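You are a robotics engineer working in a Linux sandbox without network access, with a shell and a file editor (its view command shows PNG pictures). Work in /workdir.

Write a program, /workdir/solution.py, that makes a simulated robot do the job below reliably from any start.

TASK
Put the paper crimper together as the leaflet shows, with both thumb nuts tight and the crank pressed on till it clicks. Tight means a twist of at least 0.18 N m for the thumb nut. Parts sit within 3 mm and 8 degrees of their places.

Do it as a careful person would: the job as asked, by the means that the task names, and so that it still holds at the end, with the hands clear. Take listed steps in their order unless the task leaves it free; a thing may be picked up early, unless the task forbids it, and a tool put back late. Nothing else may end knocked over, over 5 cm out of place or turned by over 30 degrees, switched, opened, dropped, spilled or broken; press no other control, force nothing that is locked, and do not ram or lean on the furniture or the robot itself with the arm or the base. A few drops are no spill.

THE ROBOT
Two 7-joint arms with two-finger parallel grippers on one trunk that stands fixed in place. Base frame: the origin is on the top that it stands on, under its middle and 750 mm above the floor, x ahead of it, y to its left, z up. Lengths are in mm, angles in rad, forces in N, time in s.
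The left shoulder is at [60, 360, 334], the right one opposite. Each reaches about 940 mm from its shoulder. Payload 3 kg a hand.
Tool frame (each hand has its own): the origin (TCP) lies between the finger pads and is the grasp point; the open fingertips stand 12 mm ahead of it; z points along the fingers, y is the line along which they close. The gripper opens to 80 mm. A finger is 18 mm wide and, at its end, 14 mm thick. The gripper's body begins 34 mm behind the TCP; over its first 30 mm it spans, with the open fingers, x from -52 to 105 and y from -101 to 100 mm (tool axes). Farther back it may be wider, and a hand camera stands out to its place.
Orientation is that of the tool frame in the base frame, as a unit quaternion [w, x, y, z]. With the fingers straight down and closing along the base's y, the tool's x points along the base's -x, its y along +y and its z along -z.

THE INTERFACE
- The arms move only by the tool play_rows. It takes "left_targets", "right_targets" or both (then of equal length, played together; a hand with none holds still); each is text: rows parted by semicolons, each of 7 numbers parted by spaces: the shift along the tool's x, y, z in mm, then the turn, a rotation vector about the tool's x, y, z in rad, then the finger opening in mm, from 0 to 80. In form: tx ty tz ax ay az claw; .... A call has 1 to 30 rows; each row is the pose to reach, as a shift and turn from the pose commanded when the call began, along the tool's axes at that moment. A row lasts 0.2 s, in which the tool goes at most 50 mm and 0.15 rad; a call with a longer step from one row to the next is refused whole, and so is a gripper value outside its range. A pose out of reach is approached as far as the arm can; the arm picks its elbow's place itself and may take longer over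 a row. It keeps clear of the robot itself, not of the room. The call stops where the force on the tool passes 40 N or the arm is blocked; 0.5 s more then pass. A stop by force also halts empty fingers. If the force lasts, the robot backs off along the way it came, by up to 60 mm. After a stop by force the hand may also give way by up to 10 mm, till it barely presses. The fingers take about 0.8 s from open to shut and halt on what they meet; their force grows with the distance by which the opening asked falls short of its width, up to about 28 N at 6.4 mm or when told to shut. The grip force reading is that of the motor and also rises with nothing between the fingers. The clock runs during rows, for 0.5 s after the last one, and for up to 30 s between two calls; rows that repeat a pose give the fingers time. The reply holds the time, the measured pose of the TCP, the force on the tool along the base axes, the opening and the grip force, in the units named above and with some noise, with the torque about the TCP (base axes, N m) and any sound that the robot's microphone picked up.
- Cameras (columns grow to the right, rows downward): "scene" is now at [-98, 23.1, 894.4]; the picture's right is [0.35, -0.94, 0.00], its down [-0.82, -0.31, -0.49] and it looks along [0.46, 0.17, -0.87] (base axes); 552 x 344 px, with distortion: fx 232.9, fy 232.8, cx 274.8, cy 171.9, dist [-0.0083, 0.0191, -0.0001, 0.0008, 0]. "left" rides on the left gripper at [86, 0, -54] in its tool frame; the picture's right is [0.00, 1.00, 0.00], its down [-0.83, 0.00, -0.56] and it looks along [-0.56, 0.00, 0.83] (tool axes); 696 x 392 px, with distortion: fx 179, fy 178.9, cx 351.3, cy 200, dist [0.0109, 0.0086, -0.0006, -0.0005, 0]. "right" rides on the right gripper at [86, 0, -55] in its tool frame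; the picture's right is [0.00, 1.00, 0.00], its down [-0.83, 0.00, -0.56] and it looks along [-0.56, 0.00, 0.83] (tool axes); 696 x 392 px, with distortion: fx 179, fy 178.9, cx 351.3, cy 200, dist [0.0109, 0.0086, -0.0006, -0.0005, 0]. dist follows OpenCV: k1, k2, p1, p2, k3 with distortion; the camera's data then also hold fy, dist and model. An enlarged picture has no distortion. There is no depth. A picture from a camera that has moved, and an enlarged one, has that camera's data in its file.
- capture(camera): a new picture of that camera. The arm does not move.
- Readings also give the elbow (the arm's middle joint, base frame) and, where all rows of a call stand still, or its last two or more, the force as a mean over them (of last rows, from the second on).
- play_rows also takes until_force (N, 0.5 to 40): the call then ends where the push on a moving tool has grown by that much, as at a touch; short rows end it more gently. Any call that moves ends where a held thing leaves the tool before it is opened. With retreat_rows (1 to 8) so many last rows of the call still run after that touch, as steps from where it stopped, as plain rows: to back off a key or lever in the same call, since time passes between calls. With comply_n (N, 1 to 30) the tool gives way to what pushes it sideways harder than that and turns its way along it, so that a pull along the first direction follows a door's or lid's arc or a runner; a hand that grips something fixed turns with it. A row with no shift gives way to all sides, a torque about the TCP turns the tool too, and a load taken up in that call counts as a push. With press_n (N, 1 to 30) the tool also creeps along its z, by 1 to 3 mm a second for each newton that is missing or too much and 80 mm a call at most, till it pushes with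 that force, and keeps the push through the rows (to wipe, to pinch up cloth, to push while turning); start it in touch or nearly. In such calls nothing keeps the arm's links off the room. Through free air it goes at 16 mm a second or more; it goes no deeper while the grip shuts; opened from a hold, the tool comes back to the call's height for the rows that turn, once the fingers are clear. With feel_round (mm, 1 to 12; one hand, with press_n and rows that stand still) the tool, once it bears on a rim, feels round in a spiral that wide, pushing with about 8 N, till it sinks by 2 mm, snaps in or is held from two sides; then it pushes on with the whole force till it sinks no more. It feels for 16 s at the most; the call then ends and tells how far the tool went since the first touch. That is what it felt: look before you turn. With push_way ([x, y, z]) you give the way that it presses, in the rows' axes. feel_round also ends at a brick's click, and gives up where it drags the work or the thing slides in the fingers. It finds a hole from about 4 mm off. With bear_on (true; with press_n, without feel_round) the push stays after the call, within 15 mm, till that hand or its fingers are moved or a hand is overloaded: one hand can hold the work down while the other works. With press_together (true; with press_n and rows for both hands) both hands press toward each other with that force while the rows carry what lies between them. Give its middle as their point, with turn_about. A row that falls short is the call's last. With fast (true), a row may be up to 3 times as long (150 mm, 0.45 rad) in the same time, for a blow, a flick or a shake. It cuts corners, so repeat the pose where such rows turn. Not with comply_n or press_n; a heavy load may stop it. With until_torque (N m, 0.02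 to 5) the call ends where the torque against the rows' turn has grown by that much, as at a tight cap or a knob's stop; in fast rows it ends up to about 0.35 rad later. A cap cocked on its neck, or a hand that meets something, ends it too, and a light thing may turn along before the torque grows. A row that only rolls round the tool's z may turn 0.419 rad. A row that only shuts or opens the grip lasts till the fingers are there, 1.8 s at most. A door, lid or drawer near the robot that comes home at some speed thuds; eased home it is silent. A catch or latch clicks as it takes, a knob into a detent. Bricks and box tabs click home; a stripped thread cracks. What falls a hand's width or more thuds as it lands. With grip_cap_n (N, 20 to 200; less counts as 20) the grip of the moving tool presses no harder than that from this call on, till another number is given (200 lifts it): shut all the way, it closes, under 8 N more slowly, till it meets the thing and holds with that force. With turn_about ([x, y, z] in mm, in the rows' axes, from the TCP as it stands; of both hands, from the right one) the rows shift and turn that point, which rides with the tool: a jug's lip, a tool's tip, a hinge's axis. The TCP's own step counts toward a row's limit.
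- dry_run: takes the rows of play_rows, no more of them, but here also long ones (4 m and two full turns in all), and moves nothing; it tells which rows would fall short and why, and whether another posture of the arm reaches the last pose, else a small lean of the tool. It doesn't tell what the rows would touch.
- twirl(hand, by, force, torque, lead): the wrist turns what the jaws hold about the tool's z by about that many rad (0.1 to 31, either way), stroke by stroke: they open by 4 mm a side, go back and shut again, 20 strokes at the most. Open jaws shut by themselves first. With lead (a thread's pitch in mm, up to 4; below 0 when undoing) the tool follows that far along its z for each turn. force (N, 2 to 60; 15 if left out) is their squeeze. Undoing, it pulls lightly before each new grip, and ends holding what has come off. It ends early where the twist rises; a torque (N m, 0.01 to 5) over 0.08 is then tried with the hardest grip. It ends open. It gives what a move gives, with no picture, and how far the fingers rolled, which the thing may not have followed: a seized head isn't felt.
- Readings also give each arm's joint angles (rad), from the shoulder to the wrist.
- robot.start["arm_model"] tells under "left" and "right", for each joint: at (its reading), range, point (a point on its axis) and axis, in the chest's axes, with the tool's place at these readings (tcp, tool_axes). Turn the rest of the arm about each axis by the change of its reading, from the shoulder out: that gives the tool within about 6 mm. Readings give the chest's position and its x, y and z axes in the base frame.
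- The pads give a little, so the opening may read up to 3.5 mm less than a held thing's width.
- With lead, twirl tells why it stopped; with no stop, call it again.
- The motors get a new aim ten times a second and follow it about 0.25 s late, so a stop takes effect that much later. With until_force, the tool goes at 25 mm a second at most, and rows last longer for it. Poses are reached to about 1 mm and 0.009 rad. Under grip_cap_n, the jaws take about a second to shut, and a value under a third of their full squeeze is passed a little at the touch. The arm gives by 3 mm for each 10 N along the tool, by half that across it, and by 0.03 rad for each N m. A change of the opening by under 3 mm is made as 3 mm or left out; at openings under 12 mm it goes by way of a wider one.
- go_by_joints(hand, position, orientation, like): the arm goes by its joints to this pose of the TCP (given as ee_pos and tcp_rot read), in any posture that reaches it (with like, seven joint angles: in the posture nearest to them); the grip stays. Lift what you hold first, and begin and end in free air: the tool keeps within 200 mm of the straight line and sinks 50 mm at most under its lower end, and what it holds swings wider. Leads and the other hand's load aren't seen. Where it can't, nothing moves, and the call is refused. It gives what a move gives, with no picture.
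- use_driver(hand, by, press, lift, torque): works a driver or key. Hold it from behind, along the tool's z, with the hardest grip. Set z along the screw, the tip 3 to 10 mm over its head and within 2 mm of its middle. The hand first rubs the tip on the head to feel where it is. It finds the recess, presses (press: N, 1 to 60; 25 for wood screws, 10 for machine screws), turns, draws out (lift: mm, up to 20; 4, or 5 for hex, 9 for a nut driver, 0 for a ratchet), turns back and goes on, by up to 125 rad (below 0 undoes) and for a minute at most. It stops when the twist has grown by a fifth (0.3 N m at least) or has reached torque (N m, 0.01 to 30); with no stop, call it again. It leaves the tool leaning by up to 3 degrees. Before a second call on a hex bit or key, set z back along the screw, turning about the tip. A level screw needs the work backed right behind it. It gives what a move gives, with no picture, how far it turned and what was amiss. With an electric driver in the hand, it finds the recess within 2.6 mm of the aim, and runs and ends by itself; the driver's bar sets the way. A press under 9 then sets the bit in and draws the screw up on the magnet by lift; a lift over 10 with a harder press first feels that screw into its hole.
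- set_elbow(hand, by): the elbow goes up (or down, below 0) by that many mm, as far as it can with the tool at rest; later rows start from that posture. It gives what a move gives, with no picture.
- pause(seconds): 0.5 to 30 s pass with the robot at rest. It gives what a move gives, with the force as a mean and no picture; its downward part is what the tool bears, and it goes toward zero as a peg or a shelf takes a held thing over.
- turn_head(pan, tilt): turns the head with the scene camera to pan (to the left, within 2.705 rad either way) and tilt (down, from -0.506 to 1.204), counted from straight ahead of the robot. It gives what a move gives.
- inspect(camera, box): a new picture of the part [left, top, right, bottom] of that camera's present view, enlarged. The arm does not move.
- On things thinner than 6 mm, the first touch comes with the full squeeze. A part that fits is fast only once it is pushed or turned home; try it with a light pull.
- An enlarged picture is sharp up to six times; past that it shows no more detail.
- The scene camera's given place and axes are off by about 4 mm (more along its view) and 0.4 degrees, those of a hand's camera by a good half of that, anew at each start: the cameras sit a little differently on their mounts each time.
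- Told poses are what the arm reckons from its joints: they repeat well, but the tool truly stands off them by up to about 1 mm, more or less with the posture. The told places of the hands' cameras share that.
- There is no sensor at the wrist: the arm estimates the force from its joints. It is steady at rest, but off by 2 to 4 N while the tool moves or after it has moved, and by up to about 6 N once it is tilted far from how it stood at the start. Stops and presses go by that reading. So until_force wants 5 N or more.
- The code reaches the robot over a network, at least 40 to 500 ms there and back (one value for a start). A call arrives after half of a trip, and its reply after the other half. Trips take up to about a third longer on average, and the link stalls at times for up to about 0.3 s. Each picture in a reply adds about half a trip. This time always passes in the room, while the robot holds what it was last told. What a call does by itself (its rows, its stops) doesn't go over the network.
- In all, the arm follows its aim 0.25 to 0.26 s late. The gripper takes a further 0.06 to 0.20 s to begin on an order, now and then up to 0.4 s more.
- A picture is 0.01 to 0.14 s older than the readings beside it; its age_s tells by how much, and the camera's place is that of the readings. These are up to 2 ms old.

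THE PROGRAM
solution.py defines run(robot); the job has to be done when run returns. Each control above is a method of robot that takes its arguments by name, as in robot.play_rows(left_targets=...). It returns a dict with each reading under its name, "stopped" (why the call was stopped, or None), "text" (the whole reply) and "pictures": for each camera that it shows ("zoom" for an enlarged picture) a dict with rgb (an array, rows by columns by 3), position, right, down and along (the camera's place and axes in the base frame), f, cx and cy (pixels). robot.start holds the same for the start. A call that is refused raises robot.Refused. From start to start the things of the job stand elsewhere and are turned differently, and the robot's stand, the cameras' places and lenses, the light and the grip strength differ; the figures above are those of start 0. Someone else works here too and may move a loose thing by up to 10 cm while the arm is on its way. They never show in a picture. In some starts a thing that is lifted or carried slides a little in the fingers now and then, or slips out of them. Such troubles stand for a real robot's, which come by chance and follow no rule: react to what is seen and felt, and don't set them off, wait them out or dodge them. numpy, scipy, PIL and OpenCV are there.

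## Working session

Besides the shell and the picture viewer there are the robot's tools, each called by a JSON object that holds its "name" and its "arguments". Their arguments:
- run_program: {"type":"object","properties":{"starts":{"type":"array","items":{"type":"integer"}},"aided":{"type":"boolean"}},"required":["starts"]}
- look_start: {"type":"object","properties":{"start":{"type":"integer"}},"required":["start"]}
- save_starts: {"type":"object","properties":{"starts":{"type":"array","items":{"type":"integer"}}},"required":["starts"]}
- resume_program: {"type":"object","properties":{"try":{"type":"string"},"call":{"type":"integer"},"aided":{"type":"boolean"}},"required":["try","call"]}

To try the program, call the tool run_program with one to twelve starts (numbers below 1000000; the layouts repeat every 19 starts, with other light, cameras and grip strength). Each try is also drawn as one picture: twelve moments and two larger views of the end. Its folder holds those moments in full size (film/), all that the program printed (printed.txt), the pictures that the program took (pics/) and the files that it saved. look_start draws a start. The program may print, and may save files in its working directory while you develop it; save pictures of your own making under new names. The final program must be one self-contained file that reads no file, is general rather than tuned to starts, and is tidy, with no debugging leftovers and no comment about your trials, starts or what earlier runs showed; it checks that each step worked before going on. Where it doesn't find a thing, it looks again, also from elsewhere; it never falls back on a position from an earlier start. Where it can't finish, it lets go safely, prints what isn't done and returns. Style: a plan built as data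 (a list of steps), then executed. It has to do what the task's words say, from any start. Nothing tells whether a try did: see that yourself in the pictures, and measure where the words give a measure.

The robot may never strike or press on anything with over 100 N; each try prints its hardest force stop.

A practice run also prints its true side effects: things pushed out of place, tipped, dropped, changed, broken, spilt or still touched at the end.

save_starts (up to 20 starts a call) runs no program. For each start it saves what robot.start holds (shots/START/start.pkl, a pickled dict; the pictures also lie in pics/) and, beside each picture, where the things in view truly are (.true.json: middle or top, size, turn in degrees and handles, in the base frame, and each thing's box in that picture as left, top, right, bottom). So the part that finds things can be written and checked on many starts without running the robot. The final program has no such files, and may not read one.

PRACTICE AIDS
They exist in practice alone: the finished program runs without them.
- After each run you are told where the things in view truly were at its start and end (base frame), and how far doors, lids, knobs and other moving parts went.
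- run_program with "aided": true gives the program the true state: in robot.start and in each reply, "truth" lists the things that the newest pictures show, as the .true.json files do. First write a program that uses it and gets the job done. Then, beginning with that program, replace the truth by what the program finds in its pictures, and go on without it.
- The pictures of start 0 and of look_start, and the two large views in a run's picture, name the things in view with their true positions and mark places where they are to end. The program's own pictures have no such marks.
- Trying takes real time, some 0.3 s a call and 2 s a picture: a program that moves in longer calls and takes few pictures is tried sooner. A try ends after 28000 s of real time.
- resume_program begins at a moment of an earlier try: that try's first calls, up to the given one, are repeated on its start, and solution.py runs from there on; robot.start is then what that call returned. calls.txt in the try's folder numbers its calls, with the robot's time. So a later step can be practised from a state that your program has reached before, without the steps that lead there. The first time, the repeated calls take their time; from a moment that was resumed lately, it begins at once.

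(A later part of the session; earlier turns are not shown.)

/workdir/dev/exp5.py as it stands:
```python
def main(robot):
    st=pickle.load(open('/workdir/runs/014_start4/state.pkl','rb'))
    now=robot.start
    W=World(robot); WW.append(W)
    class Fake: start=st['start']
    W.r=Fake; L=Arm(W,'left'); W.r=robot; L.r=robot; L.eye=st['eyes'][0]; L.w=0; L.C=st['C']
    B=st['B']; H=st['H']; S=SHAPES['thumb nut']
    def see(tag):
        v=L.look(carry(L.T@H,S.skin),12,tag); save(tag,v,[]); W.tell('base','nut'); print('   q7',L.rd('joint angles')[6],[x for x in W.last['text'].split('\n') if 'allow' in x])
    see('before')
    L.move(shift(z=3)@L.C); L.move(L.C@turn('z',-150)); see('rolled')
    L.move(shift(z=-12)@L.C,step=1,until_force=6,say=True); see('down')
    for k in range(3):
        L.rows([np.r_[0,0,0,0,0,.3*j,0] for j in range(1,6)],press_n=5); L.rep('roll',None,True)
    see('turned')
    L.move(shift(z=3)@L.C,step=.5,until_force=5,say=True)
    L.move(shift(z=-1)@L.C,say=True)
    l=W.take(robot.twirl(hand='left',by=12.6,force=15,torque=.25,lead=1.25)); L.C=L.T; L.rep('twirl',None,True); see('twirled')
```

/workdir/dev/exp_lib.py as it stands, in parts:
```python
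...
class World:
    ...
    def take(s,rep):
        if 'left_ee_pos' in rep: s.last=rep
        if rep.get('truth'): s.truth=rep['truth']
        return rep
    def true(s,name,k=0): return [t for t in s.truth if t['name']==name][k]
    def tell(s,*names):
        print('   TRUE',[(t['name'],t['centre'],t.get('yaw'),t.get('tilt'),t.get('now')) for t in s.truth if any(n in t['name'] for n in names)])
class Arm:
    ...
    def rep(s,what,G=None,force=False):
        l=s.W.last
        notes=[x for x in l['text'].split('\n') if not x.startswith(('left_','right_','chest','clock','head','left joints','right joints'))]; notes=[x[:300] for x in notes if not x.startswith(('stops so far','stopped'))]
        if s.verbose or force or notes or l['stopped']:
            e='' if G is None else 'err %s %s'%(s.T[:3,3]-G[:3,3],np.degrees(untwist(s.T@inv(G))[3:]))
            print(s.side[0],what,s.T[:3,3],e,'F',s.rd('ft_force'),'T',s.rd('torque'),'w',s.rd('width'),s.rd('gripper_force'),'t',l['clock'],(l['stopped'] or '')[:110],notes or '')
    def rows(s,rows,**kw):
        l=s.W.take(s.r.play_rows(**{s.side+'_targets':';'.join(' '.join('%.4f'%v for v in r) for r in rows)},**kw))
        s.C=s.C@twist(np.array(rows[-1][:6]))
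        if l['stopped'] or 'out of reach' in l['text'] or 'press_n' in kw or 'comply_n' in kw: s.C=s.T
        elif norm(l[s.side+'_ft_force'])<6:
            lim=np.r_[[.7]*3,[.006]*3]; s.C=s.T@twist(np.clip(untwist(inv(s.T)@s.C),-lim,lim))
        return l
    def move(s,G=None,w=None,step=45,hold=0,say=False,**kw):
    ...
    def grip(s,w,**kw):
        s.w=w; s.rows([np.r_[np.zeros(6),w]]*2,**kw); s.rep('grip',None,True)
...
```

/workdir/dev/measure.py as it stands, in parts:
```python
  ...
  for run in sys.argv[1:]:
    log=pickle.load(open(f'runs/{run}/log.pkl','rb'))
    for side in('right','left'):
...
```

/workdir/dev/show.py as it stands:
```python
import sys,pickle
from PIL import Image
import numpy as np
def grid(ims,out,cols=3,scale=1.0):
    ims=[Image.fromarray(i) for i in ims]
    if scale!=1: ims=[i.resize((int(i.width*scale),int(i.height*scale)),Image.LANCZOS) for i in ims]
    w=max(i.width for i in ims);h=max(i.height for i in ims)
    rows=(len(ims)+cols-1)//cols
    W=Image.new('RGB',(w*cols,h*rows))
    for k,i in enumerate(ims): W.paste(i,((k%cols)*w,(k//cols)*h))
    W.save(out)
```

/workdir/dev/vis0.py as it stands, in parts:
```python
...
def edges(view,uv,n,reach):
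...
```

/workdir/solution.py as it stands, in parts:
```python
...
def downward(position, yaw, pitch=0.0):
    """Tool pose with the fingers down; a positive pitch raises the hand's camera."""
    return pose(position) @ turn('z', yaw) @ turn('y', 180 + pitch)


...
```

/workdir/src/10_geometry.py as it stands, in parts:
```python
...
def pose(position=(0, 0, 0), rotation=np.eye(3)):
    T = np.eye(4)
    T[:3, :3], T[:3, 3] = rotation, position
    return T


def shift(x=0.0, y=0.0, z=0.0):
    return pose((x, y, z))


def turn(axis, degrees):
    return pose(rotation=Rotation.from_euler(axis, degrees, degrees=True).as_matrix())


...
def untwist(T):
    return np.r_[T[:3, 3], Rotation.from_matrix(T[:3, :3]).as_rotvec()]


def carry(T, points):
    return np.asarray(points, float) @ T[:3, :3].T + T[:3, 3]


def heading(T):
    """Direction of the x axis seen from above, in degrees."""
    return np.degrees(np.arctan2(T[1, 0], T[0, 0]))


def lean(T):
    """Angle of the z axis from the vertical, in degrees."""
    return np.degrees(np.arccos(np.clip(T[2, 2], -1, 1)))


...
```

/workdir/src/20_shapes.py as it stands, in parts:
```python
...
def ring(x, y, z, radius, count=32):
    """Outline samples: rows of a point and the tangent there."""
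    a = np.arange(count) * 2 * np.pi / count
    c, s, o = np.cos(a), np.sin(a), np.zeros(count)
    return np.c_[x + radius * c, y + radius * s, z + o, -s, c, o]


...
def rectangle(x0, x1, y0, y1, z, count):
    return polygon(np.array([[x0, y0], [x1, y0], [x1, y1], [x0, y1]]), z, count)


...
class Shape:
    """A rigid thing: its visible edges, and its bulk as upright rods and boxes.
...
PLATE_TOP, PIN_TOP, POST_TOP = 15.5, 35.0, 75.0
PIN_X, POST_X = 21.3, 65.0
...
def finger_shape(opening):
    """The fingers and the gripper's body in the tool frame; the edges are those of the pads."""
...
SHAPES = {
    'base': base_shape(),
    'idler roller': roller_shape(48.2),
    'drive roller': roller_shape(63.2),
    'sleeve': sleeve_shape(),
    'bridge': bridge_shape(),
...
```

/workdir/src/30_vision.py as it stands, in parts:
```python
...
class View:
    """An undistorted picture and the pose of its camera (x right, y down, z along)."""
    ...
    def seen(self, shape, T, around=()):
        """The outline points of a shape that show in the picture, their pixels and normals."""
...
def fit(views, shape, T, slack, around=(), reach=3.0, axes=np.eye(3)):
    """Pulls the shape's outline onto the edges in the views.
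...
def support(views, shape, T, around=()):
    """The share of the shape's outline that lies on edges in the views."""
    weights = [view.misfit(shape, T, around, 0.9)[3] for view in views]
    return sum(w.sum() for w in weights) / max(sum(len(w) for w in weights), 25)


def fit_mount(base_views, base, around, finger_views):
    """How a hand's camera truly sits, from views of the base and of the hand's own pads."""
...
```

```bash
cd /workdir; cat > dev/env.py <<'E'
import pickle,sys,glob,time
for f in sorted(glob.glob('/workdir/src/[1-5]*.py')): exec(open(f).read())
from show import grid
np.set_printoptions(precision=2,suppress=True,linewidth=200)
def show(T): return '%s lean %.2f yaw %.2f'%(T[:3,3],lean(T),heading(T))
def draw(view,items,around=()):
    img=view.rgb.copy()
    for (shape,T),col in zip(items,[(0,255,0),(0,255,255),(255,0,255),(255,255,0)]*9):
        for u in view.seen(shape,T,around)[1]: cv2.circle(img,tuple(int(round(v*16)) for v in u),14,col,-1,cv2.LINE_AA,4)
    return img
E
cat > dev/t2.py <<'E'
exec(open('dev/env.py').read())
L=pickle.load(open('runs/014_start4/log.pkl','rb'))
print([(i,z['tag'][:5],z['side'][0]) for i,z in enumerate(L)])
zs=[z for z in L if z['side']=='left'][:5]
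eye=zs[4]['eye']; st=pickle.load(open('runs/014_start4/state.pkl','rb'))
B=pose([303.85,31.85,-1.17])@turn('z',-91.79)
ims=[]
for z in zs[:4]:
    v=View(z,eye); v.screens=[(finger_shape(z['width']),z['tool'])]
    ar=[(SHAPES[n],T) for n,T in zip(['idler roller','drive roller'],st['placed'])]
    ims.append(draw(v,[(SHAPES['base'],B),v.screens[0]],ar))
grid(ims,'dev/m1.png',2,1.2)
E
python3 dev/t2.py
```

```text
[(0, 'base', 'r'), (1, 'base', 'r'), (2, 'base', 'r'), (3, 'pads', 'r'), (4, 'idler', 'r'), (5, 'idler', 'r'), (6, 'held', 'r'), (7, 'base', 'r'), (8, 'base', 'r'), (9, 'base', 'r'), (10, 'idler', 'r'), (11, 'drive', 'r'), (12, 'drive', 'r'), (13, 'held', 'r'), (14, 'base', 'r'), (15, 'drive', 'r'), (16, 'base', 'l'), (17, 'base', 'l'), (18, 'base', 'l'), (19, 'pads', 'l'), (20, 'sleev', 'l'), (21, 'sleev', 'l'), (22, 'held', 'l'), (23, 'base', 'l'), (24, 'sleev', 'l'), (25, 'sleev', 'l'), (26, 'sleev', 'l'), (27, 'held', 'l'), (28, 'base', 'l'), (29, 'sleev', 'l'), (30, 'bridg', 'r'), (31, 'bridg', 'r'), (32, 'held', 'r'), (33, 'base', 'r'), (34, 'bridg', 'r'), (35, 'thumb', 'l'), (36, 'thumb', 'l'), (37, 'held', 'l'), (38, 'base', 'l')]
```

View /workdir/dev/m1.png

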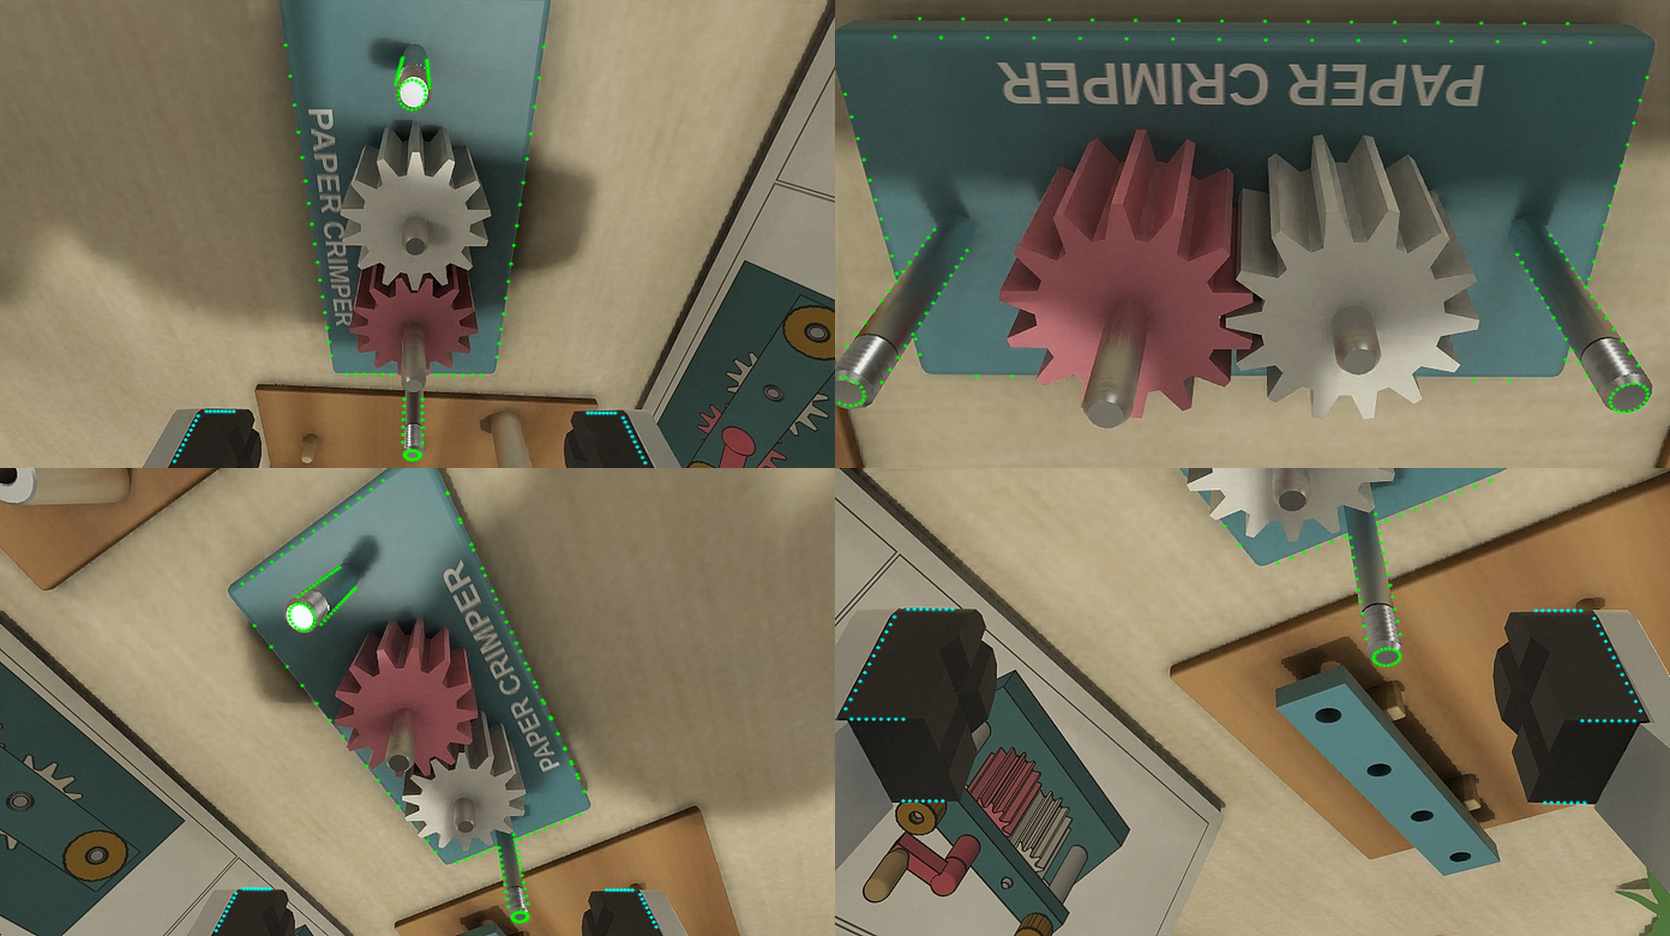

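```bash
cd /workdir; cat > dev/t3.py <<'E'
exec(open('dev/env.py').read())
def marks(rt=3,zt=75,rp=3,zp=35,zd=15.55,rods=False,plate=False):
    e=[];R=[]
    for s in(-1,1):
        e+=[ring(s*PIN_X,0,zd,16.75,40),ring(s*PIN_X,0,zd+.55,8,20),ring(s*PIN_X,0,zp,rp,20),ring(s*POST_X,0,zt,rt,32)]
        R+=[(s*PIN_X,0,4,16.5,zp-1),(s*POST_X,0,4,16.5,zt-1)]
    if plate: e+=[rectangle(-82.1, 82.1, -42.2, 42.2, PLATE_TOP - 0.1, 16)]
    return Shape(e,R,[(-82.1,82.1,-42.2,42.2,.6,15.4)],R if rods else ())
old=SHAPES['base']
for run,B0 in(('008_start7',(304,35,-91)),('011_start7',(304,35,-91)),('014_start4',(304,32,-92))):
  L=pickle.load(open(f'runs/{run}/log.pkl','rb'))
  k=[z['tag'] for z in L].index('pads')
  for nm,S in(('old',old),('marks',marks()),('rods',marks(rods=True))):
    SHAPES['base']=S
    def mk(z,eye=np.eye(4)):
        v=View(z,eye); v.screens=[(finger_shape(z['width']),z['tool'])]; return v
    vs=[mk(z) for z in L[:k]]; fv=[mk(L[k])]
    B=pose([*B0[:2],0])@turn('z',B0[2])
    eye,B=fit_mount(vs[:3],B,(),fv)
    print(run,nm,untwist(eye)*[1,1,1,100,100,100],show(B),[round(float(support([v],S,B)),2) for v in vs[:3]],round(support(fv,*fv[0].screens[0]),2))
    print('      ',*[ (fit([mk(z,eye)],S,B,[3,3,3,.01,.01,2])[:3,3]-B[:3,3]) for z in L[:k]],'|',*[ (fit([mk(z,eye)],S,B,[3,3,.01,.01,.01,2])[:2,3]-B[:2,3]) for z in L[:k]])
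E
python3 dev/t3.py
```

```text
008_start7 old [ 2.28 -0.85  1.04 -0.55  0.1  -0.09] [304.17  35.35  -0.4 ] lean 0.20 yaw -90.62 [0.73, 0.74, 0.73] 0.64
       [ 0.02 -0.42  0.41] [ 0.15  0.16 -0.04] [-0.13 -0.02  0.12] [-0.6  -0.03  0.34] [ 0.36  0.04 -0.09] | [ 0.03 -0.2 ] [0.13 0.16] [-0.09 -0.06] [-0.64 -0.03] [0.31 0.05]
008_start7 marks [ 2.46 -0.58  1.29 -0.41 -0.01 -0.14] [304.25  35.31  -0.28] lean 0.29 yaw -90.63 [0.83, 0.79, 0.81] 0.65
       [ 0.05 -0.11  0.07] [ 0.2   0.18 -0.19] [-0.04 -0.07 -0.02] [-0.64 -0.02 -0.09] [ 0.29  0.07 -0.05] | [ 0.06 -0.08] [0.08 0.18] [-0.04 -0.06] [-0.63 -0.02] [0.24 0.07]
008_start7 rods [ 2.26 -0.55  1.17 -0.33  0.09 -0.09] [304.2   35.35  -0.43] lean 0.26 yaw -90.60 [0.78, 0.81, 0.81] 0.61
       [ 0.04 -0.26  0.21] [ 0.15  0.14 -0.11] [-0.07 -0.06  0.03] [-0.78 -0.05  0.14] [ 0.38  0.03 -0.08] | [ 0.04 -0.17] [0.1  0.14] [-0.06 -0.07] [-0.79 -0.04] [0.33 0.03]
011_start7 old [ 1.82 -0.73  1.03 -0.37  0.3   0.05] [304.12  35.37  -0.59] lean 0.25 yaw -90.63 [0.76, 0.79, 0.73] 0.77
       [ 0.01 -0.27  0.34] [ 0.11  0.1  -0.04] [-0.12 -0.    0.11] | [ 0.02 -0.11] [0.09 0.1 ] [-0.09 -0.04]
011_start7 marks [ 1.89 -0.55  1.19 -0.28  0.24  0.09] [304.18  35.35  -0.47] lean 0.26 yaw -90.63 [0.82, 0.86, 0.81] 0.81
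       [ 0.06 -0.14  0.23] [ 0.11  0.08 -0.15] [-0.04 -0.05 -0.01] | [ 0.05 -0.03] [0.02 0.08] [-0.04 -0.05]
011_start7 rods [ 1.86 -0.53  1.1  -0.23  0.27  0.08] [304.15  35.37  -0.59] lean 0.27 yaw -90.63 [0.81, 0.87, 0.82] 0.8
       [ 0.03 -0.22  0.31] [ 0.09  0.08 -0.1 ] [-0.07 -0.03  0.04] | [ 0.04 -0.08] [0.05 0.08] [-0.06 -0.04]
014_start4 old [ 1.34 -0.44 -4.02 -0.52  0.02 -0.03] [304.15  32.88  -0.28] lean 0.24 yaw -91.40 [0.79, 0.81, 0.72] 0.52
       [-0.01 -0.18  0.25] [ 0.13  0.03 -0.12] [-0.1   0.06  0.15] | [ 0.   -0.05] [0.07 0.04] [-0.05 -0.01]
014_start4 marks [ 1.56 -0.18 -3.81 -0.36 -0.1  -0.02] [304.2   32.86  -0.25] lean 0.15 yaw -91.46 [0.84, 0.86, 0.81] 0.57
       [ 0.   -0.07  0.14] [ 0.09  0.03 -0.16] [ 0.01 -0.06 -0.04] | [ 0.01 -0.  ] [0.   0.04] [ 0.   -0.04]
014_start4 rods [ 1.45 -0.23 -3.95 -0.36 -0.05 -0.02] [304.18  32.86  -0.34] lean 0.19 yaw -91.42 [0.83, 0.88, 0.83] 0.54
       [-0.01 -0.15  0.26] [ 0.1   0.02 -0.14] [-0.04  0.    0.04] | [ 0.   -0.03] [0.04 0.03] [-0.02 -0.01]
```

```bash
cd /workdir; cat > dev/t4.py <<'E'
exec(open('dev/t3.py').read().split("old=SHAPES")[0])
L=pickle.load(open('runs/014_start4/log.pkl','rb')); st=pickle.load(open('runs/014_start4/state.pkl','rb'))
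def mk(z,eye=np.eye(4)):
    v=View(z,eye); v.screens=[(finger_shape(z['width']),z['tool'])]; return v
B0=pose([304.2,32.9,-.25])@turn('z',-91.45)
def merged(items):
    e=[];R=[];sm=[]
    for S,T in items:
        E=S.edges.copy(); E[:,:3]=carry(T,E[:,:3]); E[:,3:]=E[:,3:]@T[:3,:3].T; e.append(E)
        R+=[(*carry(T,[x,y,0])[:2],r,f+T[2,3],t+T[2,3]) for x,y,r,f,t in S.rods]
    return Shape(e,R,items[0][0].boxes)
rel=[shift(s*PIN_X,0,17)@turn('z',heading(inv(B0)@T)) for s,T in zip((-1,1),st['placed'])]
S=merged([(marks(),np.eye(4)),(SHAPES['idler roller'],rel[0]),(SHAPES['drive roller'],rel[1])])
SHAPES['base']=S
vs=[mk(z) for z in L[16:19]]; fv=[mk(L[19])]
eye,B=fit_mount(vs,B0,(),fv)
print(untwist(eye)*[1,1,1,100,100,100],show(B),[round(float(support([v],S,B)),2) for v in vs[:3]],round(support(fv,*fv[0].screens[0]),2))
for i in (16,17,18,23,28,38):
    v=mk(L[i],eye); T=fit([v],S,B,[3,3,.01,.01,.01,2]); print(i,show(T),support([v],S,T), show(fit([v],S,B,[3,3,3,.01,.01,2])), L[i]['tool'][:3,3])
N=SHAPES['thumb nut']
T=fit([mk(L[35],eye),mk(L[36],eye)],N,pose([216,-157,6]),[3,3,3,.1,.1,.1]); print('nut',show(T))
v=mk(L[37],eye); T=fit([v],N,L[37]['tool']@st['H'],[3,3,.1,.1,.1,.1]); print('held',(inv(L[37]['tool'])@T)[:3,3],support([v],N,T))
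v=mk(L[37],eye); T=fit([v],N,L[37]['tool']@st['H'],[3,3,3,.1,.1,.1]); print('held',(inv(L[37]['tool'])@T)[:3,3],support([v],N,T))
grid([draw(mk(L[35],eye),[(N,pose([216,-157,6]))]),draw(v,[(N,T)]),draw(mk(L[38],eye),[(S,B)]),draw(mk(L[17],eye),[(S,B)])],'dev/m1.png',2,1.2)
E
python3 dev/t4.py
```

```text
[ 1.07  1.03  6.38 -0.38 -0.11 -0.37] [304.34  31.83  -1.58] lean 0.17 yaw -91.92 [0.75, 0.8, 0.79] 0.91
16 [304.25  31.81  -1.58] lean 0.17 yaw -91.93 0.7605249700237109 [304.25  31.78  -1.63] lean 0.17 yaw -91.93 [304.2  33.  125.2]
17 [304.38  31.93  -1.58] lean 0.17 yaw -91.95 0.8210382497032805 [304.38  31.93  -1.58] lean 0.17 yaw -91.95 [303.9  32.9 124.9]
18 [304.36  31.73  -1.58] lean 0.17 yaw -91.93 0.799975040911944 [304.42  31.81  -1.75] lean 0.17 yaw -91.93 [303.9  32.9 124.7]
23 [303.97  31.48  -1.58] lean 0.17 yaw -92.17 0.40025848878373776 [304.01  31.55  -1.48] lean 0.17 yaw -92.11 [307.1  97.5 133. ]
28 [304.26  32.92  -1.58] lean 0.17 yaw -92.06 0.8133522779092941 [304.26  32.91  -1.7 ] lean 0.17 yaw -92.06 [302.6 -29.7 134.2]
38 [304.39  30.76  -1.58] lean 0.17 yaw -92.03 0.2814529025404601 [304.47  31.41  -1.02] lean 0.17 yaw -92.02 [306.1  99.9 123.4]
nut [ 215.45 -156.83    4.24] lean 0.00 yaw 0.00
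held [ 0.01  0.42 16.78] 0.7746615855883975
held [ 0.78  0.46 16.26] 0.8142533421853034
```

View /workdir/dev/m1.png

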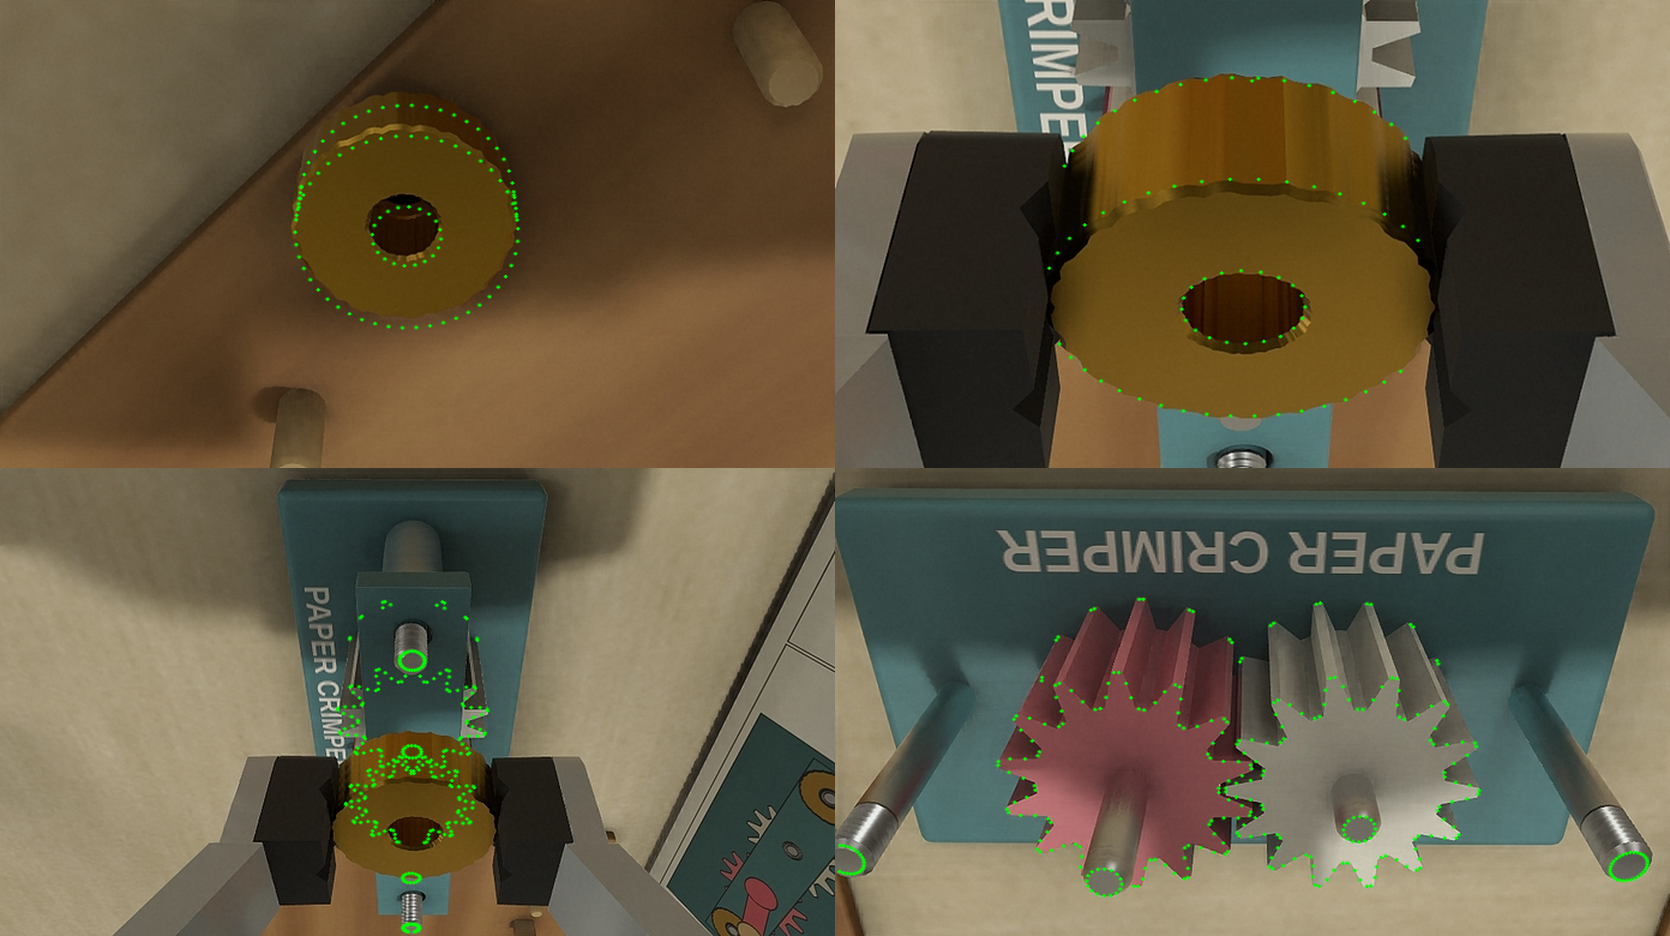

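```bash
cd /workdir
python3 - <<'E'
s=open('/workdir/dev/exp5.py').read()
s=s[:s.index("    see('before')")]+'''    yaw=-91.5
    L.move(shift(z=20)@L.C); L.move(downward([215,90,115],yaw)); L.move(downward([215,90,22],yaw)); L.move(downward([215,90,16.7],yaw),step=2,say=True)
    L.grip(40); L.move(L.C@shift(x=-2.3)); L.grip(0); L.move(shift(z=95)@L.C); H=shift(z=18.2)@turn('y',180)
    post=np.array([306.5,96.8,0])
    for dx in (2,1.3,.7,0):
        L.move(downward(post+[dx,0,96],yaw),say=True); L.move(downward(post+[dx,0,80],yaw),step=.7,until_force=7,say=True); W.take(robot.capture(camera='left')); W.tell('nut'); L.move(shift(z=5)@L.C)
    L.move(downward(post+[0,0,96],yaw+150),say=True)
    L.move(shift(z=-12)@L.C,step=1,until_force=6,say=True); see('down')
    for k in range(3):
        L.rows([np.r_[0,0,0,0,0,.34*j,0] for j in range(1,6)],press_n=6); L.rep('roll',None,True); W.take(robot.capture(camera='left')); W.tell('nut')
    L.move(shift(z=3)@L.C,step=.5,until_force=6,say=True); see('pulled')
    L.move(shift(z=-1)@L.C,say=True)
    l=W.take(robot.twirl(hand='left',by=12.6,force=15,torque=.25,lead=1.25)); L.C=L.T; L.rep('twirl',None,True); see('twirled')
'''
open('/workdir/dev/exp5.py','w').write(s)
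E
cat src/10* src/20* src/30* src/50* dev/exp_lib.py dev/exp5.py > solution.py
```

```text
(no output)
```

{"name": "resume_program", "arguments": {"try": "014_start4", "call": 147, "aided": true}}

```text
start 4: the program ran to its end; ended at 241 s after 38 calls; force stops 5, the hardest at 40 N; side effects: none; picture: runs/016_start4/film.png
truly, at the start (base frame, mm): crimper base middle [304.0, 32.0, 38.0], turned -92.0 degrees; idler roller middle [230.0, 265.0, 30.0], turned 146.0 degrees; drive roller middle [251.0, 166.0, 38.0], turned -84.0 degrees; spacer sleeve middle [336.0, -244.0, 26.0], turned 3.0 degrees; spacer sleeve middle [355.0, -99.0, 26.0], turned -11.0 degrees; bridge plate middle [360.0, 245.0, 22.0], turned -90.0 degrees; thumb nut middle [216.0, -157.0, 13.0], turned 156.0 degrees; thumb nut middle [276.0, -250.0, 13.0], turned -19.0 degrees; crank middle [406.0, -224.0, 12.0], turned 45.0 degrees; glue nozzle middle [530.0, -395.0, 169.0], turned to 120.0 degrees (shut 0.0, open 120.0); glue bottle collar middle [530.0, -395.0, 150.0], turned -128.0 degrees; crimper leaflet middle [539.0, 44.0, 133.0], turned -93.0 degrees; glue bottle middle [530.0, -395.0, 78.0], turned -128.0 degrees; narrow three-petal cone middle [650.0, -360.0, 27.0], its own corners [[624.0, -332.0, 2.0], [638.0, -398.0, 2.0], [675.0, -388.0, 2.0], [680.0, -333.0, 1.0]], 67% lying open; flattened three-petal cone middle [650.0, -260.0, 12.0], its own corners [[642.0, -239.0, 1.0], [615.0, -288.0, 0.0], [701.0, -304.0, 5.0], [647.0, -239.0, 3.0]], 64% lying open; wide three-petal cone middle [650.0, -460.0, 18.0], its own corners [[614.0, -426.0, 16.0], [622.0, -500.0, 9.0], [641.0, -500.0, 30.0], [675.0, -454.0, 3.0]], 52% lying open
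truly, at the end (base frame, mm): crimper base middle [304.0, 32.0, 38.0], turned -92.0 degrees; idler roller middle [305.0, 53.0, 41.0], turned 114.0 degrees; drive roller middle [303.0, 11.0, 49.0], turned -53.0 degrees; spacer sleeve middle [302.0, -32.0, 36.0], turned -11.0 degrees; spacer sleeve middle [305.0, 96.0, 36.0], turned -23.0 degrees; bridge plate middle [304.0, 32.0, 59.0], turned -91.0 degrees; thumb nut middle [206.0, 90.0, 7.0], turned 145.0 degrees; thumb nut middle [276.0, -250.0, 13.0], turned -19.0 degrees; crank middle [406.0, -224.0, 12.0], turned 45.0 degrees; roller board middle [315.0, 245.0, 11.0], turned -90.0 degrees; crimper leaflet middle [539.0, 44.0, 133.0], turned -93.0 degrees; fittings board middle [302.0, -169.0, 12.0], turned -95.0 degrees; paper calyx middle [289.0, 451.0, 17.0], its own corners [[267.0, 472.0, 0.0], [262.0, 437.0, 0.0], [294.0, 422.0, 0.0], [302.0, 478.0, 0.0]], 100% lying open; glue dish middle [610.0, 395.0, 18.0], turned -90.0 degrees; large paper leaf middle [307.0, 535.0, 3.0], its own corners [[284.0, 542.0, 9.0], [294.0, 502.0, 3.0], [329.0, 526.0, 8.0], [315.0, 577.0, 1.0]], 100% lying open
truly, parts that move: glue nozzle turns from 0 (shut) to 120 (open) degrees: 120 at the start, 120 to 120 on the way, 120 at the end
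6.0, 90.0, 7.0], 145.0, 0, None), ('thumb nut', [276.0, -250.0, 13.0], -19.0, 0, None)]
l move [306.9  97.2  95.7] err [ 0.4  0.4 -0.3] [ 0.11 -0.2  -0.09] F [0.7, 1.6, 1.7] T [-0.16, -0.02, 0.02] w 0.0 26.8 t 228.3  
l move [306.4  97.   87.8] err [-0.1  0.2  3.8] [ 0.11 -0.2  -0.35] F [-2.2, 2.7, 11.9] T [0.04, 0.17, 0.01] w 0.0 27.1 t 231.1 stopped in row 11 (left hand): the force on the tool changed by as much as was asked; the commanded pose now l 
   TRUE [('crimper base', [304.0, 32.0, 38.0], -92.0, 0, None), ('thumb nut', [206.0, 90.0, 7.0], 145.0, 0, None), ('thumb nut', [276.0, -250.0, 13.0], -19.0, 0, None)]
   q7 1.845 ["left joints allow a turn about the tool's z of: [5.585, -0.175]"]
l roll [306.1  96.7  88.3]  F [1.5, 1.0, 1.2] T [-0.18, 0.05, -0.03] w 0.0 0.0 t 232.7 stopped in row 4 (left hand): the force on the tool passed its limit at 40 N (the readings are from after the  
   TRUE [('thumb nut', [206.0, 90.0, 7.0], 145.0, 0, None), ('thumb nut', [276.0, -250.0, 13.0], -19.0, 0, None)]
l roll [305.6  96.6  87.9]  F [0.7, -0.6, -0.5] T [-0.01, 0.02, -0.13] w 0.0 0.0 t 234.2 stopped in row 4 (left hand): the force on the tool passed its limit at 40 N (the readings are from after the  
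   TRUE [('thumb nut', [206.0, 90.0, 7.0], 145.0, 0, None), ('thumb nut', [276.0, -250.0, 13.0], -19.0, 0, None)]
l roll [305.6  96.8  88.4]  F [1.2, 0.3, 1.4] T [0.11, 0.02, -0.11] w 0.0 0.0 t 235.3 stopped in row 2 (left hand): the force on the tool passed its limit at 40 N (the readings are from after the  
   TRUE [('thumb nut', [206.0, 90.0, 7.0], 145.0, 0, None), ('thumb nut', [276.0, -250.0, 13.0], -19.0, 0, None)]
l move [305.8  96.7  90.6] err [ 0.2 -0.1 -0.8] [-0.   -0.   -0.47] F [2.2, -0.2, 0.5] T [0.02, 0.15, -0.08] w 0.0 0.0 t 237.3  
   TRUE [('crimper base', [304.0, 32.0, 38.0], -92.0, 0, None), ('thumb nut', [206.0, 90.0, 7.0], 145.0, 0, None), ('thumb nut', [276.0, -250.0, 13.0], -19.0, 0, None)]
   q7 0.342 ["left joints allow a turn about the tool's z of: [4.014, -1.745]"]
l move [305.9  96.7  89.5] err [ 0.3 -0.1 -0.8] [-0.   -0.   -0.34] F [2.5, -0.4, 0.5] T [0.01, 0.16, -0.04] w 0.0 0.0 t 238.3  
l twirl [305.9  96.7  89.6]  F [2.5, -0.4, 0.5] T [0.02, 0.17, -0.04] w 0.0 0.0 t 240.4 the jaws are shut, and hold nothing ['fingers rolled: 0.0', 'strokes: 0']
   TRUE [('crimper base', [304.0, 32.0, 38.0], -92.0, 0, None), ('thumb nut', [206.0, 90.0, 7.0], 145.0, 0, None), ('thumb nut', [276.0, -250.0, 13.0], -19.0, 0, None)]
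   q7 0.344 []
```

```bash
cd /workdir; cut -c1-260 runs/016_start4/printed.txt | head -16
```

```text
l move [205.8  99.3  50.1] err [-9.2  9.3 28.1] [ 1.36 -1.4   0.04] F [0.6, 0.1, -0.3] T [0.01, 0.01, 0.0] w 26.6 34.4 t 193.9 stopped in row 3 (left hand): the force on the tool passed its limit at 40 N (the readings are from after the  
l move [210.2  95.2  38.7] err [-4.8  5.2 22. ] [ 0.63 -1.14  0.37] F [1.7, -0.2, 0.5] T [-0.01, 0.04, -0.06] w 26.6 34.4 t 196.2 stopped in row 9 (left hand): the force on the tool passed its limit at 40 N (the readings are from after the  
l grip [210.   94.7  38.6]  F [2.6, -0.6, 1.6] T [0.02, 0.14, -0.06] w 39.5 0.1 t 197.4  
l grip [210.2  92.8  38.5]  F [2.4, -1.2, 1.5] T [0.11, 0.2, -0.04] w 0.0 27.2 t 199.6  
l move [308.3  96.1  96. ] err [-0.2 -0.7  0. ] [-0.16  0.    0.04] F [1.4, 1.3, 0.8] T [-0.32, 0.05, -0.03] w 0.0 27.3 t 202.0  
l move [308.2  96.1  87.6] err [-0.3 -0.7  7.6] [-0.16 -0.16  0.04] F [2.0, -0.8, 0.3] T [-0.04, 0.09, -0.01] w 0.0 26.3 t 206.0 stopped in row 17 (left hand): the force on the tool changed by as much as was asked; the commanded pose now l 
   TRUE [('thumb nut', [206.0, 90.0, 7.0], 145.0, 0, None), ('thumb nut', [276.0, -250.0, 13.0], -19.0, 0, None)]
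l move [307.4  97.   96.2] err [-0.4  0.2  0.2] [0.17 0.32 0.04] F [2.4, 0.0, 0.7] T [-0.08, 0.16, -0.1] w 0.0 27.4 t 207.9  
l move [307.9  96.7  87.6] err [ 0.1 -0.1  7.6] [0.17 0.32 0.04] F [1.1, 1.1, 0.5] T [-0.13, -0.1, -0.04] w 0.0 27.3 t 211.8 stopped in row 16 (left hand): the force on the tool changed by as much as was asked; the commanded pose now l 
   TRUE [('thumb nut', [206.0, 90.0, 7.0], 145.0, 0, None), ('thumb nut', [276.0, -250.0, 13.0], -19.0, 0, None)]
l move [307.2  96.8  96.1] err [0.  0.  0.1] [-0.17 -0.32  0.04] F [2.6, 0.8, 1.1] T [-0.07, 0.13, -0.17] w 0.0 27.6 t 213.5  
l move [307.3  96.7  87.7] err [ 0.1 -0.1  7.7] [-0.17 -0.32  0.04] F [1.2, 1.2, -0.1] T [-0.05, -0.11, -0.01] w 0.0 27.2 t 217.4 stopped in row 16 (left hand): the force on the tool changed by as much as was asked; the commanded pose now l 
   TRUE [('thumb nut', [206.0, 90.0, 7.0], 145.0, 0, None), ('thumb nut', [276.0, -250.0, 13.0], -19.0, 0, None)]
l move [306.2  97.5  95.9] err [-0.3  0.7 -0.1] [0.17 0.32 0.04] F [1.2, 0.4, -0.8] T [0.11, -0.05, -0.15] w 0.0 27.3 t 219.2  
l move [306.4  97.2  87.7] err [-0.1  0.4  7.7] [0.17 0.32 0.04] F [0.2, 0.0, 1.0] T [0.12, -0.2, -0.03] w 0.0 27.1 t 222.9 stopped in row 16 (left hand): the force on the tool changed by as much as was asked; the commanded pose now l 
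   TRUE [('thumb nut', [206.0, 90.0, 7.0], 145.0, 0, None), ('thumb nut', [276.0, -250.0, 13.0], -19.0, 0, None)]
```

```bash
cd /workdir; sed -i 's/downward(\[215,90,115\]/downward([216,-157,115]/; s/downward(\[215,90,22\]/downward([216,-157,28]/; s/downward(\[215,90,16.7\]/downward([216,-157,22.7]/' dev/exp5.py; cat src/10* src/20* src/30* src/50* dev/exp_lib.py dev/exp5.py > solution.py
sed -i 's/def tell(s,\*names):/def tell(s,*names,near=80):/; s/for t in s.truth if any(n in t\[.name.\] for n in names)\])/for t in s.truth if any(n in t["name"] for n in names) and t["centre"][1]>-200])/' dev/exp_lib.py;  cat src/10* src/20* src/30* src/50* dev/exp_lib.py dev/exp5.py > solution.py
```

```text
(no output)
```

{"name": "resume_program", "arguments": {"try": "014_start4", "call": 147, "aided": true}}

```text
start 4: the program ran to its end; ended at 284 s after 38 calls; force stops 0; side effects: none; picture: runs/017_start4/film.png
truly, at the start (base frame, mm): crimper base middle [304.0, 32.0, 38.0], turned -92.0 degrees; idler roller middle [230.0, 265.0, 30.0], turned 146.0 degrees; drive roller middle [251.0, 166.0, 38.0], turned -84.0 degrees; spacer sleeve middle [336.0, -244.0, 26.0], turned 3.0 degrees; spacer sleeve middle [355.0, -99.0, 26.0], turned -11.0 degrees; bridge plate middle [360.0, 245.0, 22.0], turned -90.0 degrees; thumb nut middle [216.0, -157.0, 13.0], turned 156.0 degrees; thumb nut middle [276.0, -250.0, 13.0], turned -19.0 degrees; crank middle [406.0, -224.0, 12.0], turned 45.0 degrees; glue nozzle middle [530.0, -395.0, 169.0], turned to 120.0 degrees (shut 0.0, open 120.0); glue bottle collar middle [530.0, -395.0, 150.0], turned -128.0 degrees; crimper leaflet middle [539.0, 44.0, 133.0], turned -93.0 degrees; glue bottle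 middle [530.0, -395.0, 78.0], turned -128.0 degrees; narrow three-petal cone middle [650.0, -360.0, 27.0], its own corners [[624.0, -332.0, 2.0], [638.0, -398.0, 2.0], [675.0, -388.0, 2.0], [680.0, -333.0, 1.0]], 67% lying open; flattened three-petal cone middle [650.0, -260.0, 12.0], its own corners [[642.0, -239.0, 1.0], [615.0, -288.0, 0.0], [701.0, -304.0, 5.0], [647.0, -239.0, 3.0]], 64% lying open; wide three-petal cone middle [650.0, -460.0, 18.0], its own corners [[614.0, -426.0, 16.0], [622.0, -500.0, 9.0], [641.0, -500.0, 30.0], [675.0, -454.0, 3.0]], 52% lying open
truly, at the end (base frame, mm): crimper base middle [304.0, 32.0, 38.0], turned -92.0 degrees; idler roller middle [305.0, 53.0, 41.0], turned 114.0 degrees; drive roller middle [303.0, 11.0, 49.0], turned -53.0 degrees; spacer sleeve middle [302.0, -32.0, 36.0], turned -11.0 degrees; spacer sleeve middle [306.0, 96.0, 36.0], turned -23.0 degrees; bridge plate middle [304.0, 33.0, 59.0], turned -91.0 degrees; thumb nut middle [306.0, 96.0, 74.0], turned 11.0 degrees; thumb nut middle [276.0, -250.0, 13.0], turned -19.0 degrees; crank middle [406.0, -224.0, 12.0], turned 45.0 degrees; roller board middle [315.0, 245.0, 11.0], turned -90.0 degrees; crimper leaflet middle [539.0, 44.0, 133.0], turned -93.0 degrees; fittings board middle [302.0, -169.0, 12.0], turned -95.0 degrees; paper calyx middle [289.0, 451.0, 17.0], its own corners [[267.0, 472.0, 0.0], [262.0, 437.0, 0.0], [294.0, 422.0, 0.0], [302.0, 478.0, 0.0]], 100% lying open; large paper leaf middle [307.0, 535.0, 3.0], its own corners [[284.0, 542.0, 9.0], [294.0, 502.0, 3.0], [329.0, 526.0, 8.0], [315.0, 577.0, 1.0]], 100% lying open
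truly, parts that move: glue nozzle turns from 0 (shut) to 120 (open) degrees: 120 at the start, 120 to 120 on the way, 120 at the end
, 1.2, 0.0] T [-0.12, -0.04, 0.05] w 26.6 35.3 t 213.2 stopped in row 9 (left hand): the force on the tool changed by as much as was asked; the commanded pose now li 
   TRUE [('thumb nut', [307.0, 97.0, 82.0], 145.0, 0, None)]
l move [307.   96.8  96.3] err [0.5 0.  0.3] [-0.   -0.32  0.37] F [-0.5, 1.3, 0.6] T [-0.14, -0.08, -0.03] w 26.6 35.1 t 214.9  
l move [306.5  96.8  91.4] err [ 0.   0.  11.4] [-0.   -0.32  0.37] F [0.0, 1.6, 1.2] T [-0.14, -0.05, 0.02] w 26.6 35.0 t 217.4 stopped in row 9 (left hand): the force on the tool changed by as much as was asked; the commanded pose now li 
   TRUE [('thumb nut', [307.0, 97.0, 82.0], 145.0, 0, None)]
l move [306.9  97.2  95.8] err [ 0.4  0.4 -0.2] [ 0.4   0.22 -0.5 ] F [0.5, 0.5, -0.2] T [-0.04, -0.04, 0.03] w 26.6 35.1 t 222.8  
l move [306.6  96.7  87.1] err [ 0.1 -0.1  3.1] [ 0.27  0.12 -0.03] F [0.8, 0.7, 1.5] T [-0.14, 0.02, -0.01] w 25.9 35.3 t 225.6 stopped in row 11 (left hand): the force on the tool changed by as much as was asked; the commanded pose now l 
   TRUE [('crimper base', [304.0, 32.0, 38.0], -92.0, 0, None), ('thumb nut', [306.0, 96.0, 77.0], -60.0, 0, None)]
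   q7 1.862 ["left joints allow a turn about the tool's z of: [5.585, -0.175]"]
l roll [306.7  95.2  86.5]  F [-2.4, -6.2, 2.3] T [0.03, -0.02, -0.06] w 25.5 35.1 t 227.6  
   TRUE [('thumb nut', [306.0, 96.0, 77.0], -153.0, 0, None)]
l roll [304.9  95.1  86.3]  F [-7.1, -6.0, 10.7] T [0.24, 0.05, -0.03] w 25.5 34.8 t 229.6  
   TRUE [('thumb nut', [306.0, 96.0, 77.0], 110.0, 0, None)]
l roll [305.4  97.1  85.8]  F [-1.5, -0.8, 1.0] T [0.05, -0.05, -0.02] w 25.5 34.7 t 231.5  
   TRUE [('thumb nut', [306.0, 96.0, 76.0], 13.0, 0, None)]
l move [305.4  97.1  85.8] err [ 0.  0. -3.] [-0. -0. -0.] F [-2.4, -0.4, 2.4] T [0.02, 0.04, -0.05] w 25.5 35.0 t 233.4 stopped in row 6 (left hand): the force on the tool changed by as much as was asked; the commanded pose now li 
   TRUE [('crimper base', [304.0, 32.0, 38.0], -92.0, 0, None), ('thumb nut', [306.0, 96.0, 76.0], 13.0, 0, None)]
   q7 -3.163 ["left joints allow a turn about the tool's z of: [0.524, -5.236]"]
l move [305.4  97.1  85.8] err [0. 0. 1.] [-0. -0. -0.] F [-4.6, 1.0, 8.1] T [0.02, 0.11, -0.03] w 25.5 34.4 t 234.5  
l twirl [305.9  96.   83.5]  F [1.9, 0.2, 1.6] T [0.05, 0.23, -0.06] w 39.5 0.0 t 284.2  ['fingers rolled: 12.601', 'strokes: 5']
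   TRUE [('crimper base', [304.0, 32.0, 38.0], -92.0, 0, None), ('thumb nut', [306.0, 96.0, 74.0], 11.0, 0, None)]
   q7 -3.112 []
```

```bash
cd /workdir; cut -c1-200 runs/017_start4/printed.txt | head -14
```

```text
l move [ 215.5 -156.5   22.6] err [-0.5  0.5 -0.1] [-0.   -0.32 -0.12] F [1.3, 0.4, 1.1] T [0.09, 0.08, 0.09] w 26.6 34.3 t 195.6  
l grip [ 215.6 -156.4   22.5]  F [1.1, 0.3, 1.5] T [0.07, 0.02, 0.02] w 39.5 0.1 t 196.8  
l grip [ 216.1 -159.2   22.3]  F [1.3, 1.3, 0.8] T [-0.05, 0.07, -0.02] w 26.6 34.8 t 198.8  
l move [308.9  97.1  96.1] err [0.4 0.3 0.1] [-0.08  0.24 -0.28] F [1.7, 1.1, 0.3] T [-0.23, 0.02, -0.04] w 26.6 34.6 t 202.2  
l move [308.5  97.1  91.5] err [ 0.   0.3 11.5] [-0.08  0.24 -0.28] F [1.7, 0.8, 0.7] T [-0.1, -0.01, -0.03] w 26.6 34.8 t 204.5 stopped in row 9 (left hand): the force on the tool changed by as much 
   TRUE [('thumb nut', [308.0, 98.0, 82.0], 145.0, 0, None)]
l move [307.3  96.9  96.2] err [-0.5  0.1  0.2] [-0.   -0.32  0.29] F [0.1, 1.2, 0.8] T [-0.11, -0.05, -0.07] w 26.6 35.2 t 206.3  
l move [308.   96.7  91.4] err [ 0.2 -0.1 11.4] [-0.   -0.32  0.29] F [-0.8, 2.3, 4.8] T [-0.12, 0.09, -0.01] w 26.6 34.8 t 209.0 stopped in row 11 (left hand): the force on the tool changed by as muc
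   TRUE [('thumb nut', [308.0, 97.0, 82.0], 145.0, 0, None)]
l move [306.8  96.6  96.7] err [-0.4 -0.2  0.7] [-0.08  0.24 -0.12] F [0.2, 1.7, -0.8] T [-0.11, -0.05, -0.04] w 26.6 35.1 t 210.7  
l move [306.7  96.7  91.4] err [-0.5 -0.1 11.4] [-0.08  0.24 -0.12] F [0.6, 1.2, 0.0] T [-0.12, -0.04, 0.05] w 26.6 35.3 t 213.2 stopped in row 9 (left hand): the force on the tool changed by as much 
   TRUE [('thumb nut', [307.0, 97.0, 82.0], 145.0, 0, None)]
l move [307.   96.8  96.3] err [0.5 0.  0.3] [-0.   -0.32  0.37] F [-0.5, 1.3, 0.6] T [-0.14, -0.08, -0.03] w 26.6 35.1 t 214.9  
l move [306.5  96.8  91.4] err [ 0.   0.  11.4] [-0.   -0.32  0.37] F [0.0, 1.6, 1.2] T [-0.14, -0.05, 0.02] w 26.6 35.0 t 217.4 stopped in row 9 (left hand): the force on the tool changed by as much 
```

```bash
cd /workdir; tail -2 runs/017_start4/calls.txt
python3 - <<'E'
s=open('/workdir/dev/exp5.py').read()
s=s[:s.index("    yaw=-91.5")]+'''    L.C=L.T; L.w=39.5; H=shift(z=18.2)@turn('y',180); yaw=-91.5
    def twirl(**kw):
        l=W.take(robot.twirl(hand='left',lead=1.25,**kw)); L.C=L.T; L.rep('twirl',None,True); print('   ',l['stopped']); W.take(robot.capture(camera='left')); W.tell('nut','base'); return l
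    for k in range(2):
        if twirl(by=31,force=25,torque=.24)['stopped']: break
    L.move(shift(z=40)@L.C); L.move(downward([276,-250,120],yaw),w=44); L.move(downward([276,-250,22.6],yaw),say=True); L.grip(0); L.move(shift(z=100)@L.C)
    post=np.array([302.2,-33.1,0])
    L.move(downward(post+[1.2,1.2,120],yaw+150)); L.move(downward(post+[1.2,1.2,95],yaw+150),say=True)
    L.rows([np.r_[np.zeros(6),0]]*2,press_n=8,feel_round=3); L.rep('feel',None,True); print(W.last['stopped']); W.take(robot.capture(camera='left')); W.tell('nut','base')
    for k in range(3):
        L.rows([np.r_[0,0,1.25*.4*j/6.283,0,0,.4*j,0] for j in range(1,14)],until_torque=.1,**({'press_n':4} if k==0 else {})); L.rep('roll',None,True)
        L.grip(36); L.rows([np.r_[0,0,0,0,0,-.4*j,36] for j in range(1,14)]); L.rep('back',None,True); L.grip(0)
        W.take(robot.capture(camera='left')); W.tell('nut','base')
'''
open('/workdir/dev/exp6.py','w').write(s)
E
cat src/10* src/20* src/30* src/50* dev/exp_lib.py dev/exp6.py > solution.py
```

```text
184 284.2 s twirl
185 284.2 s inspect
```

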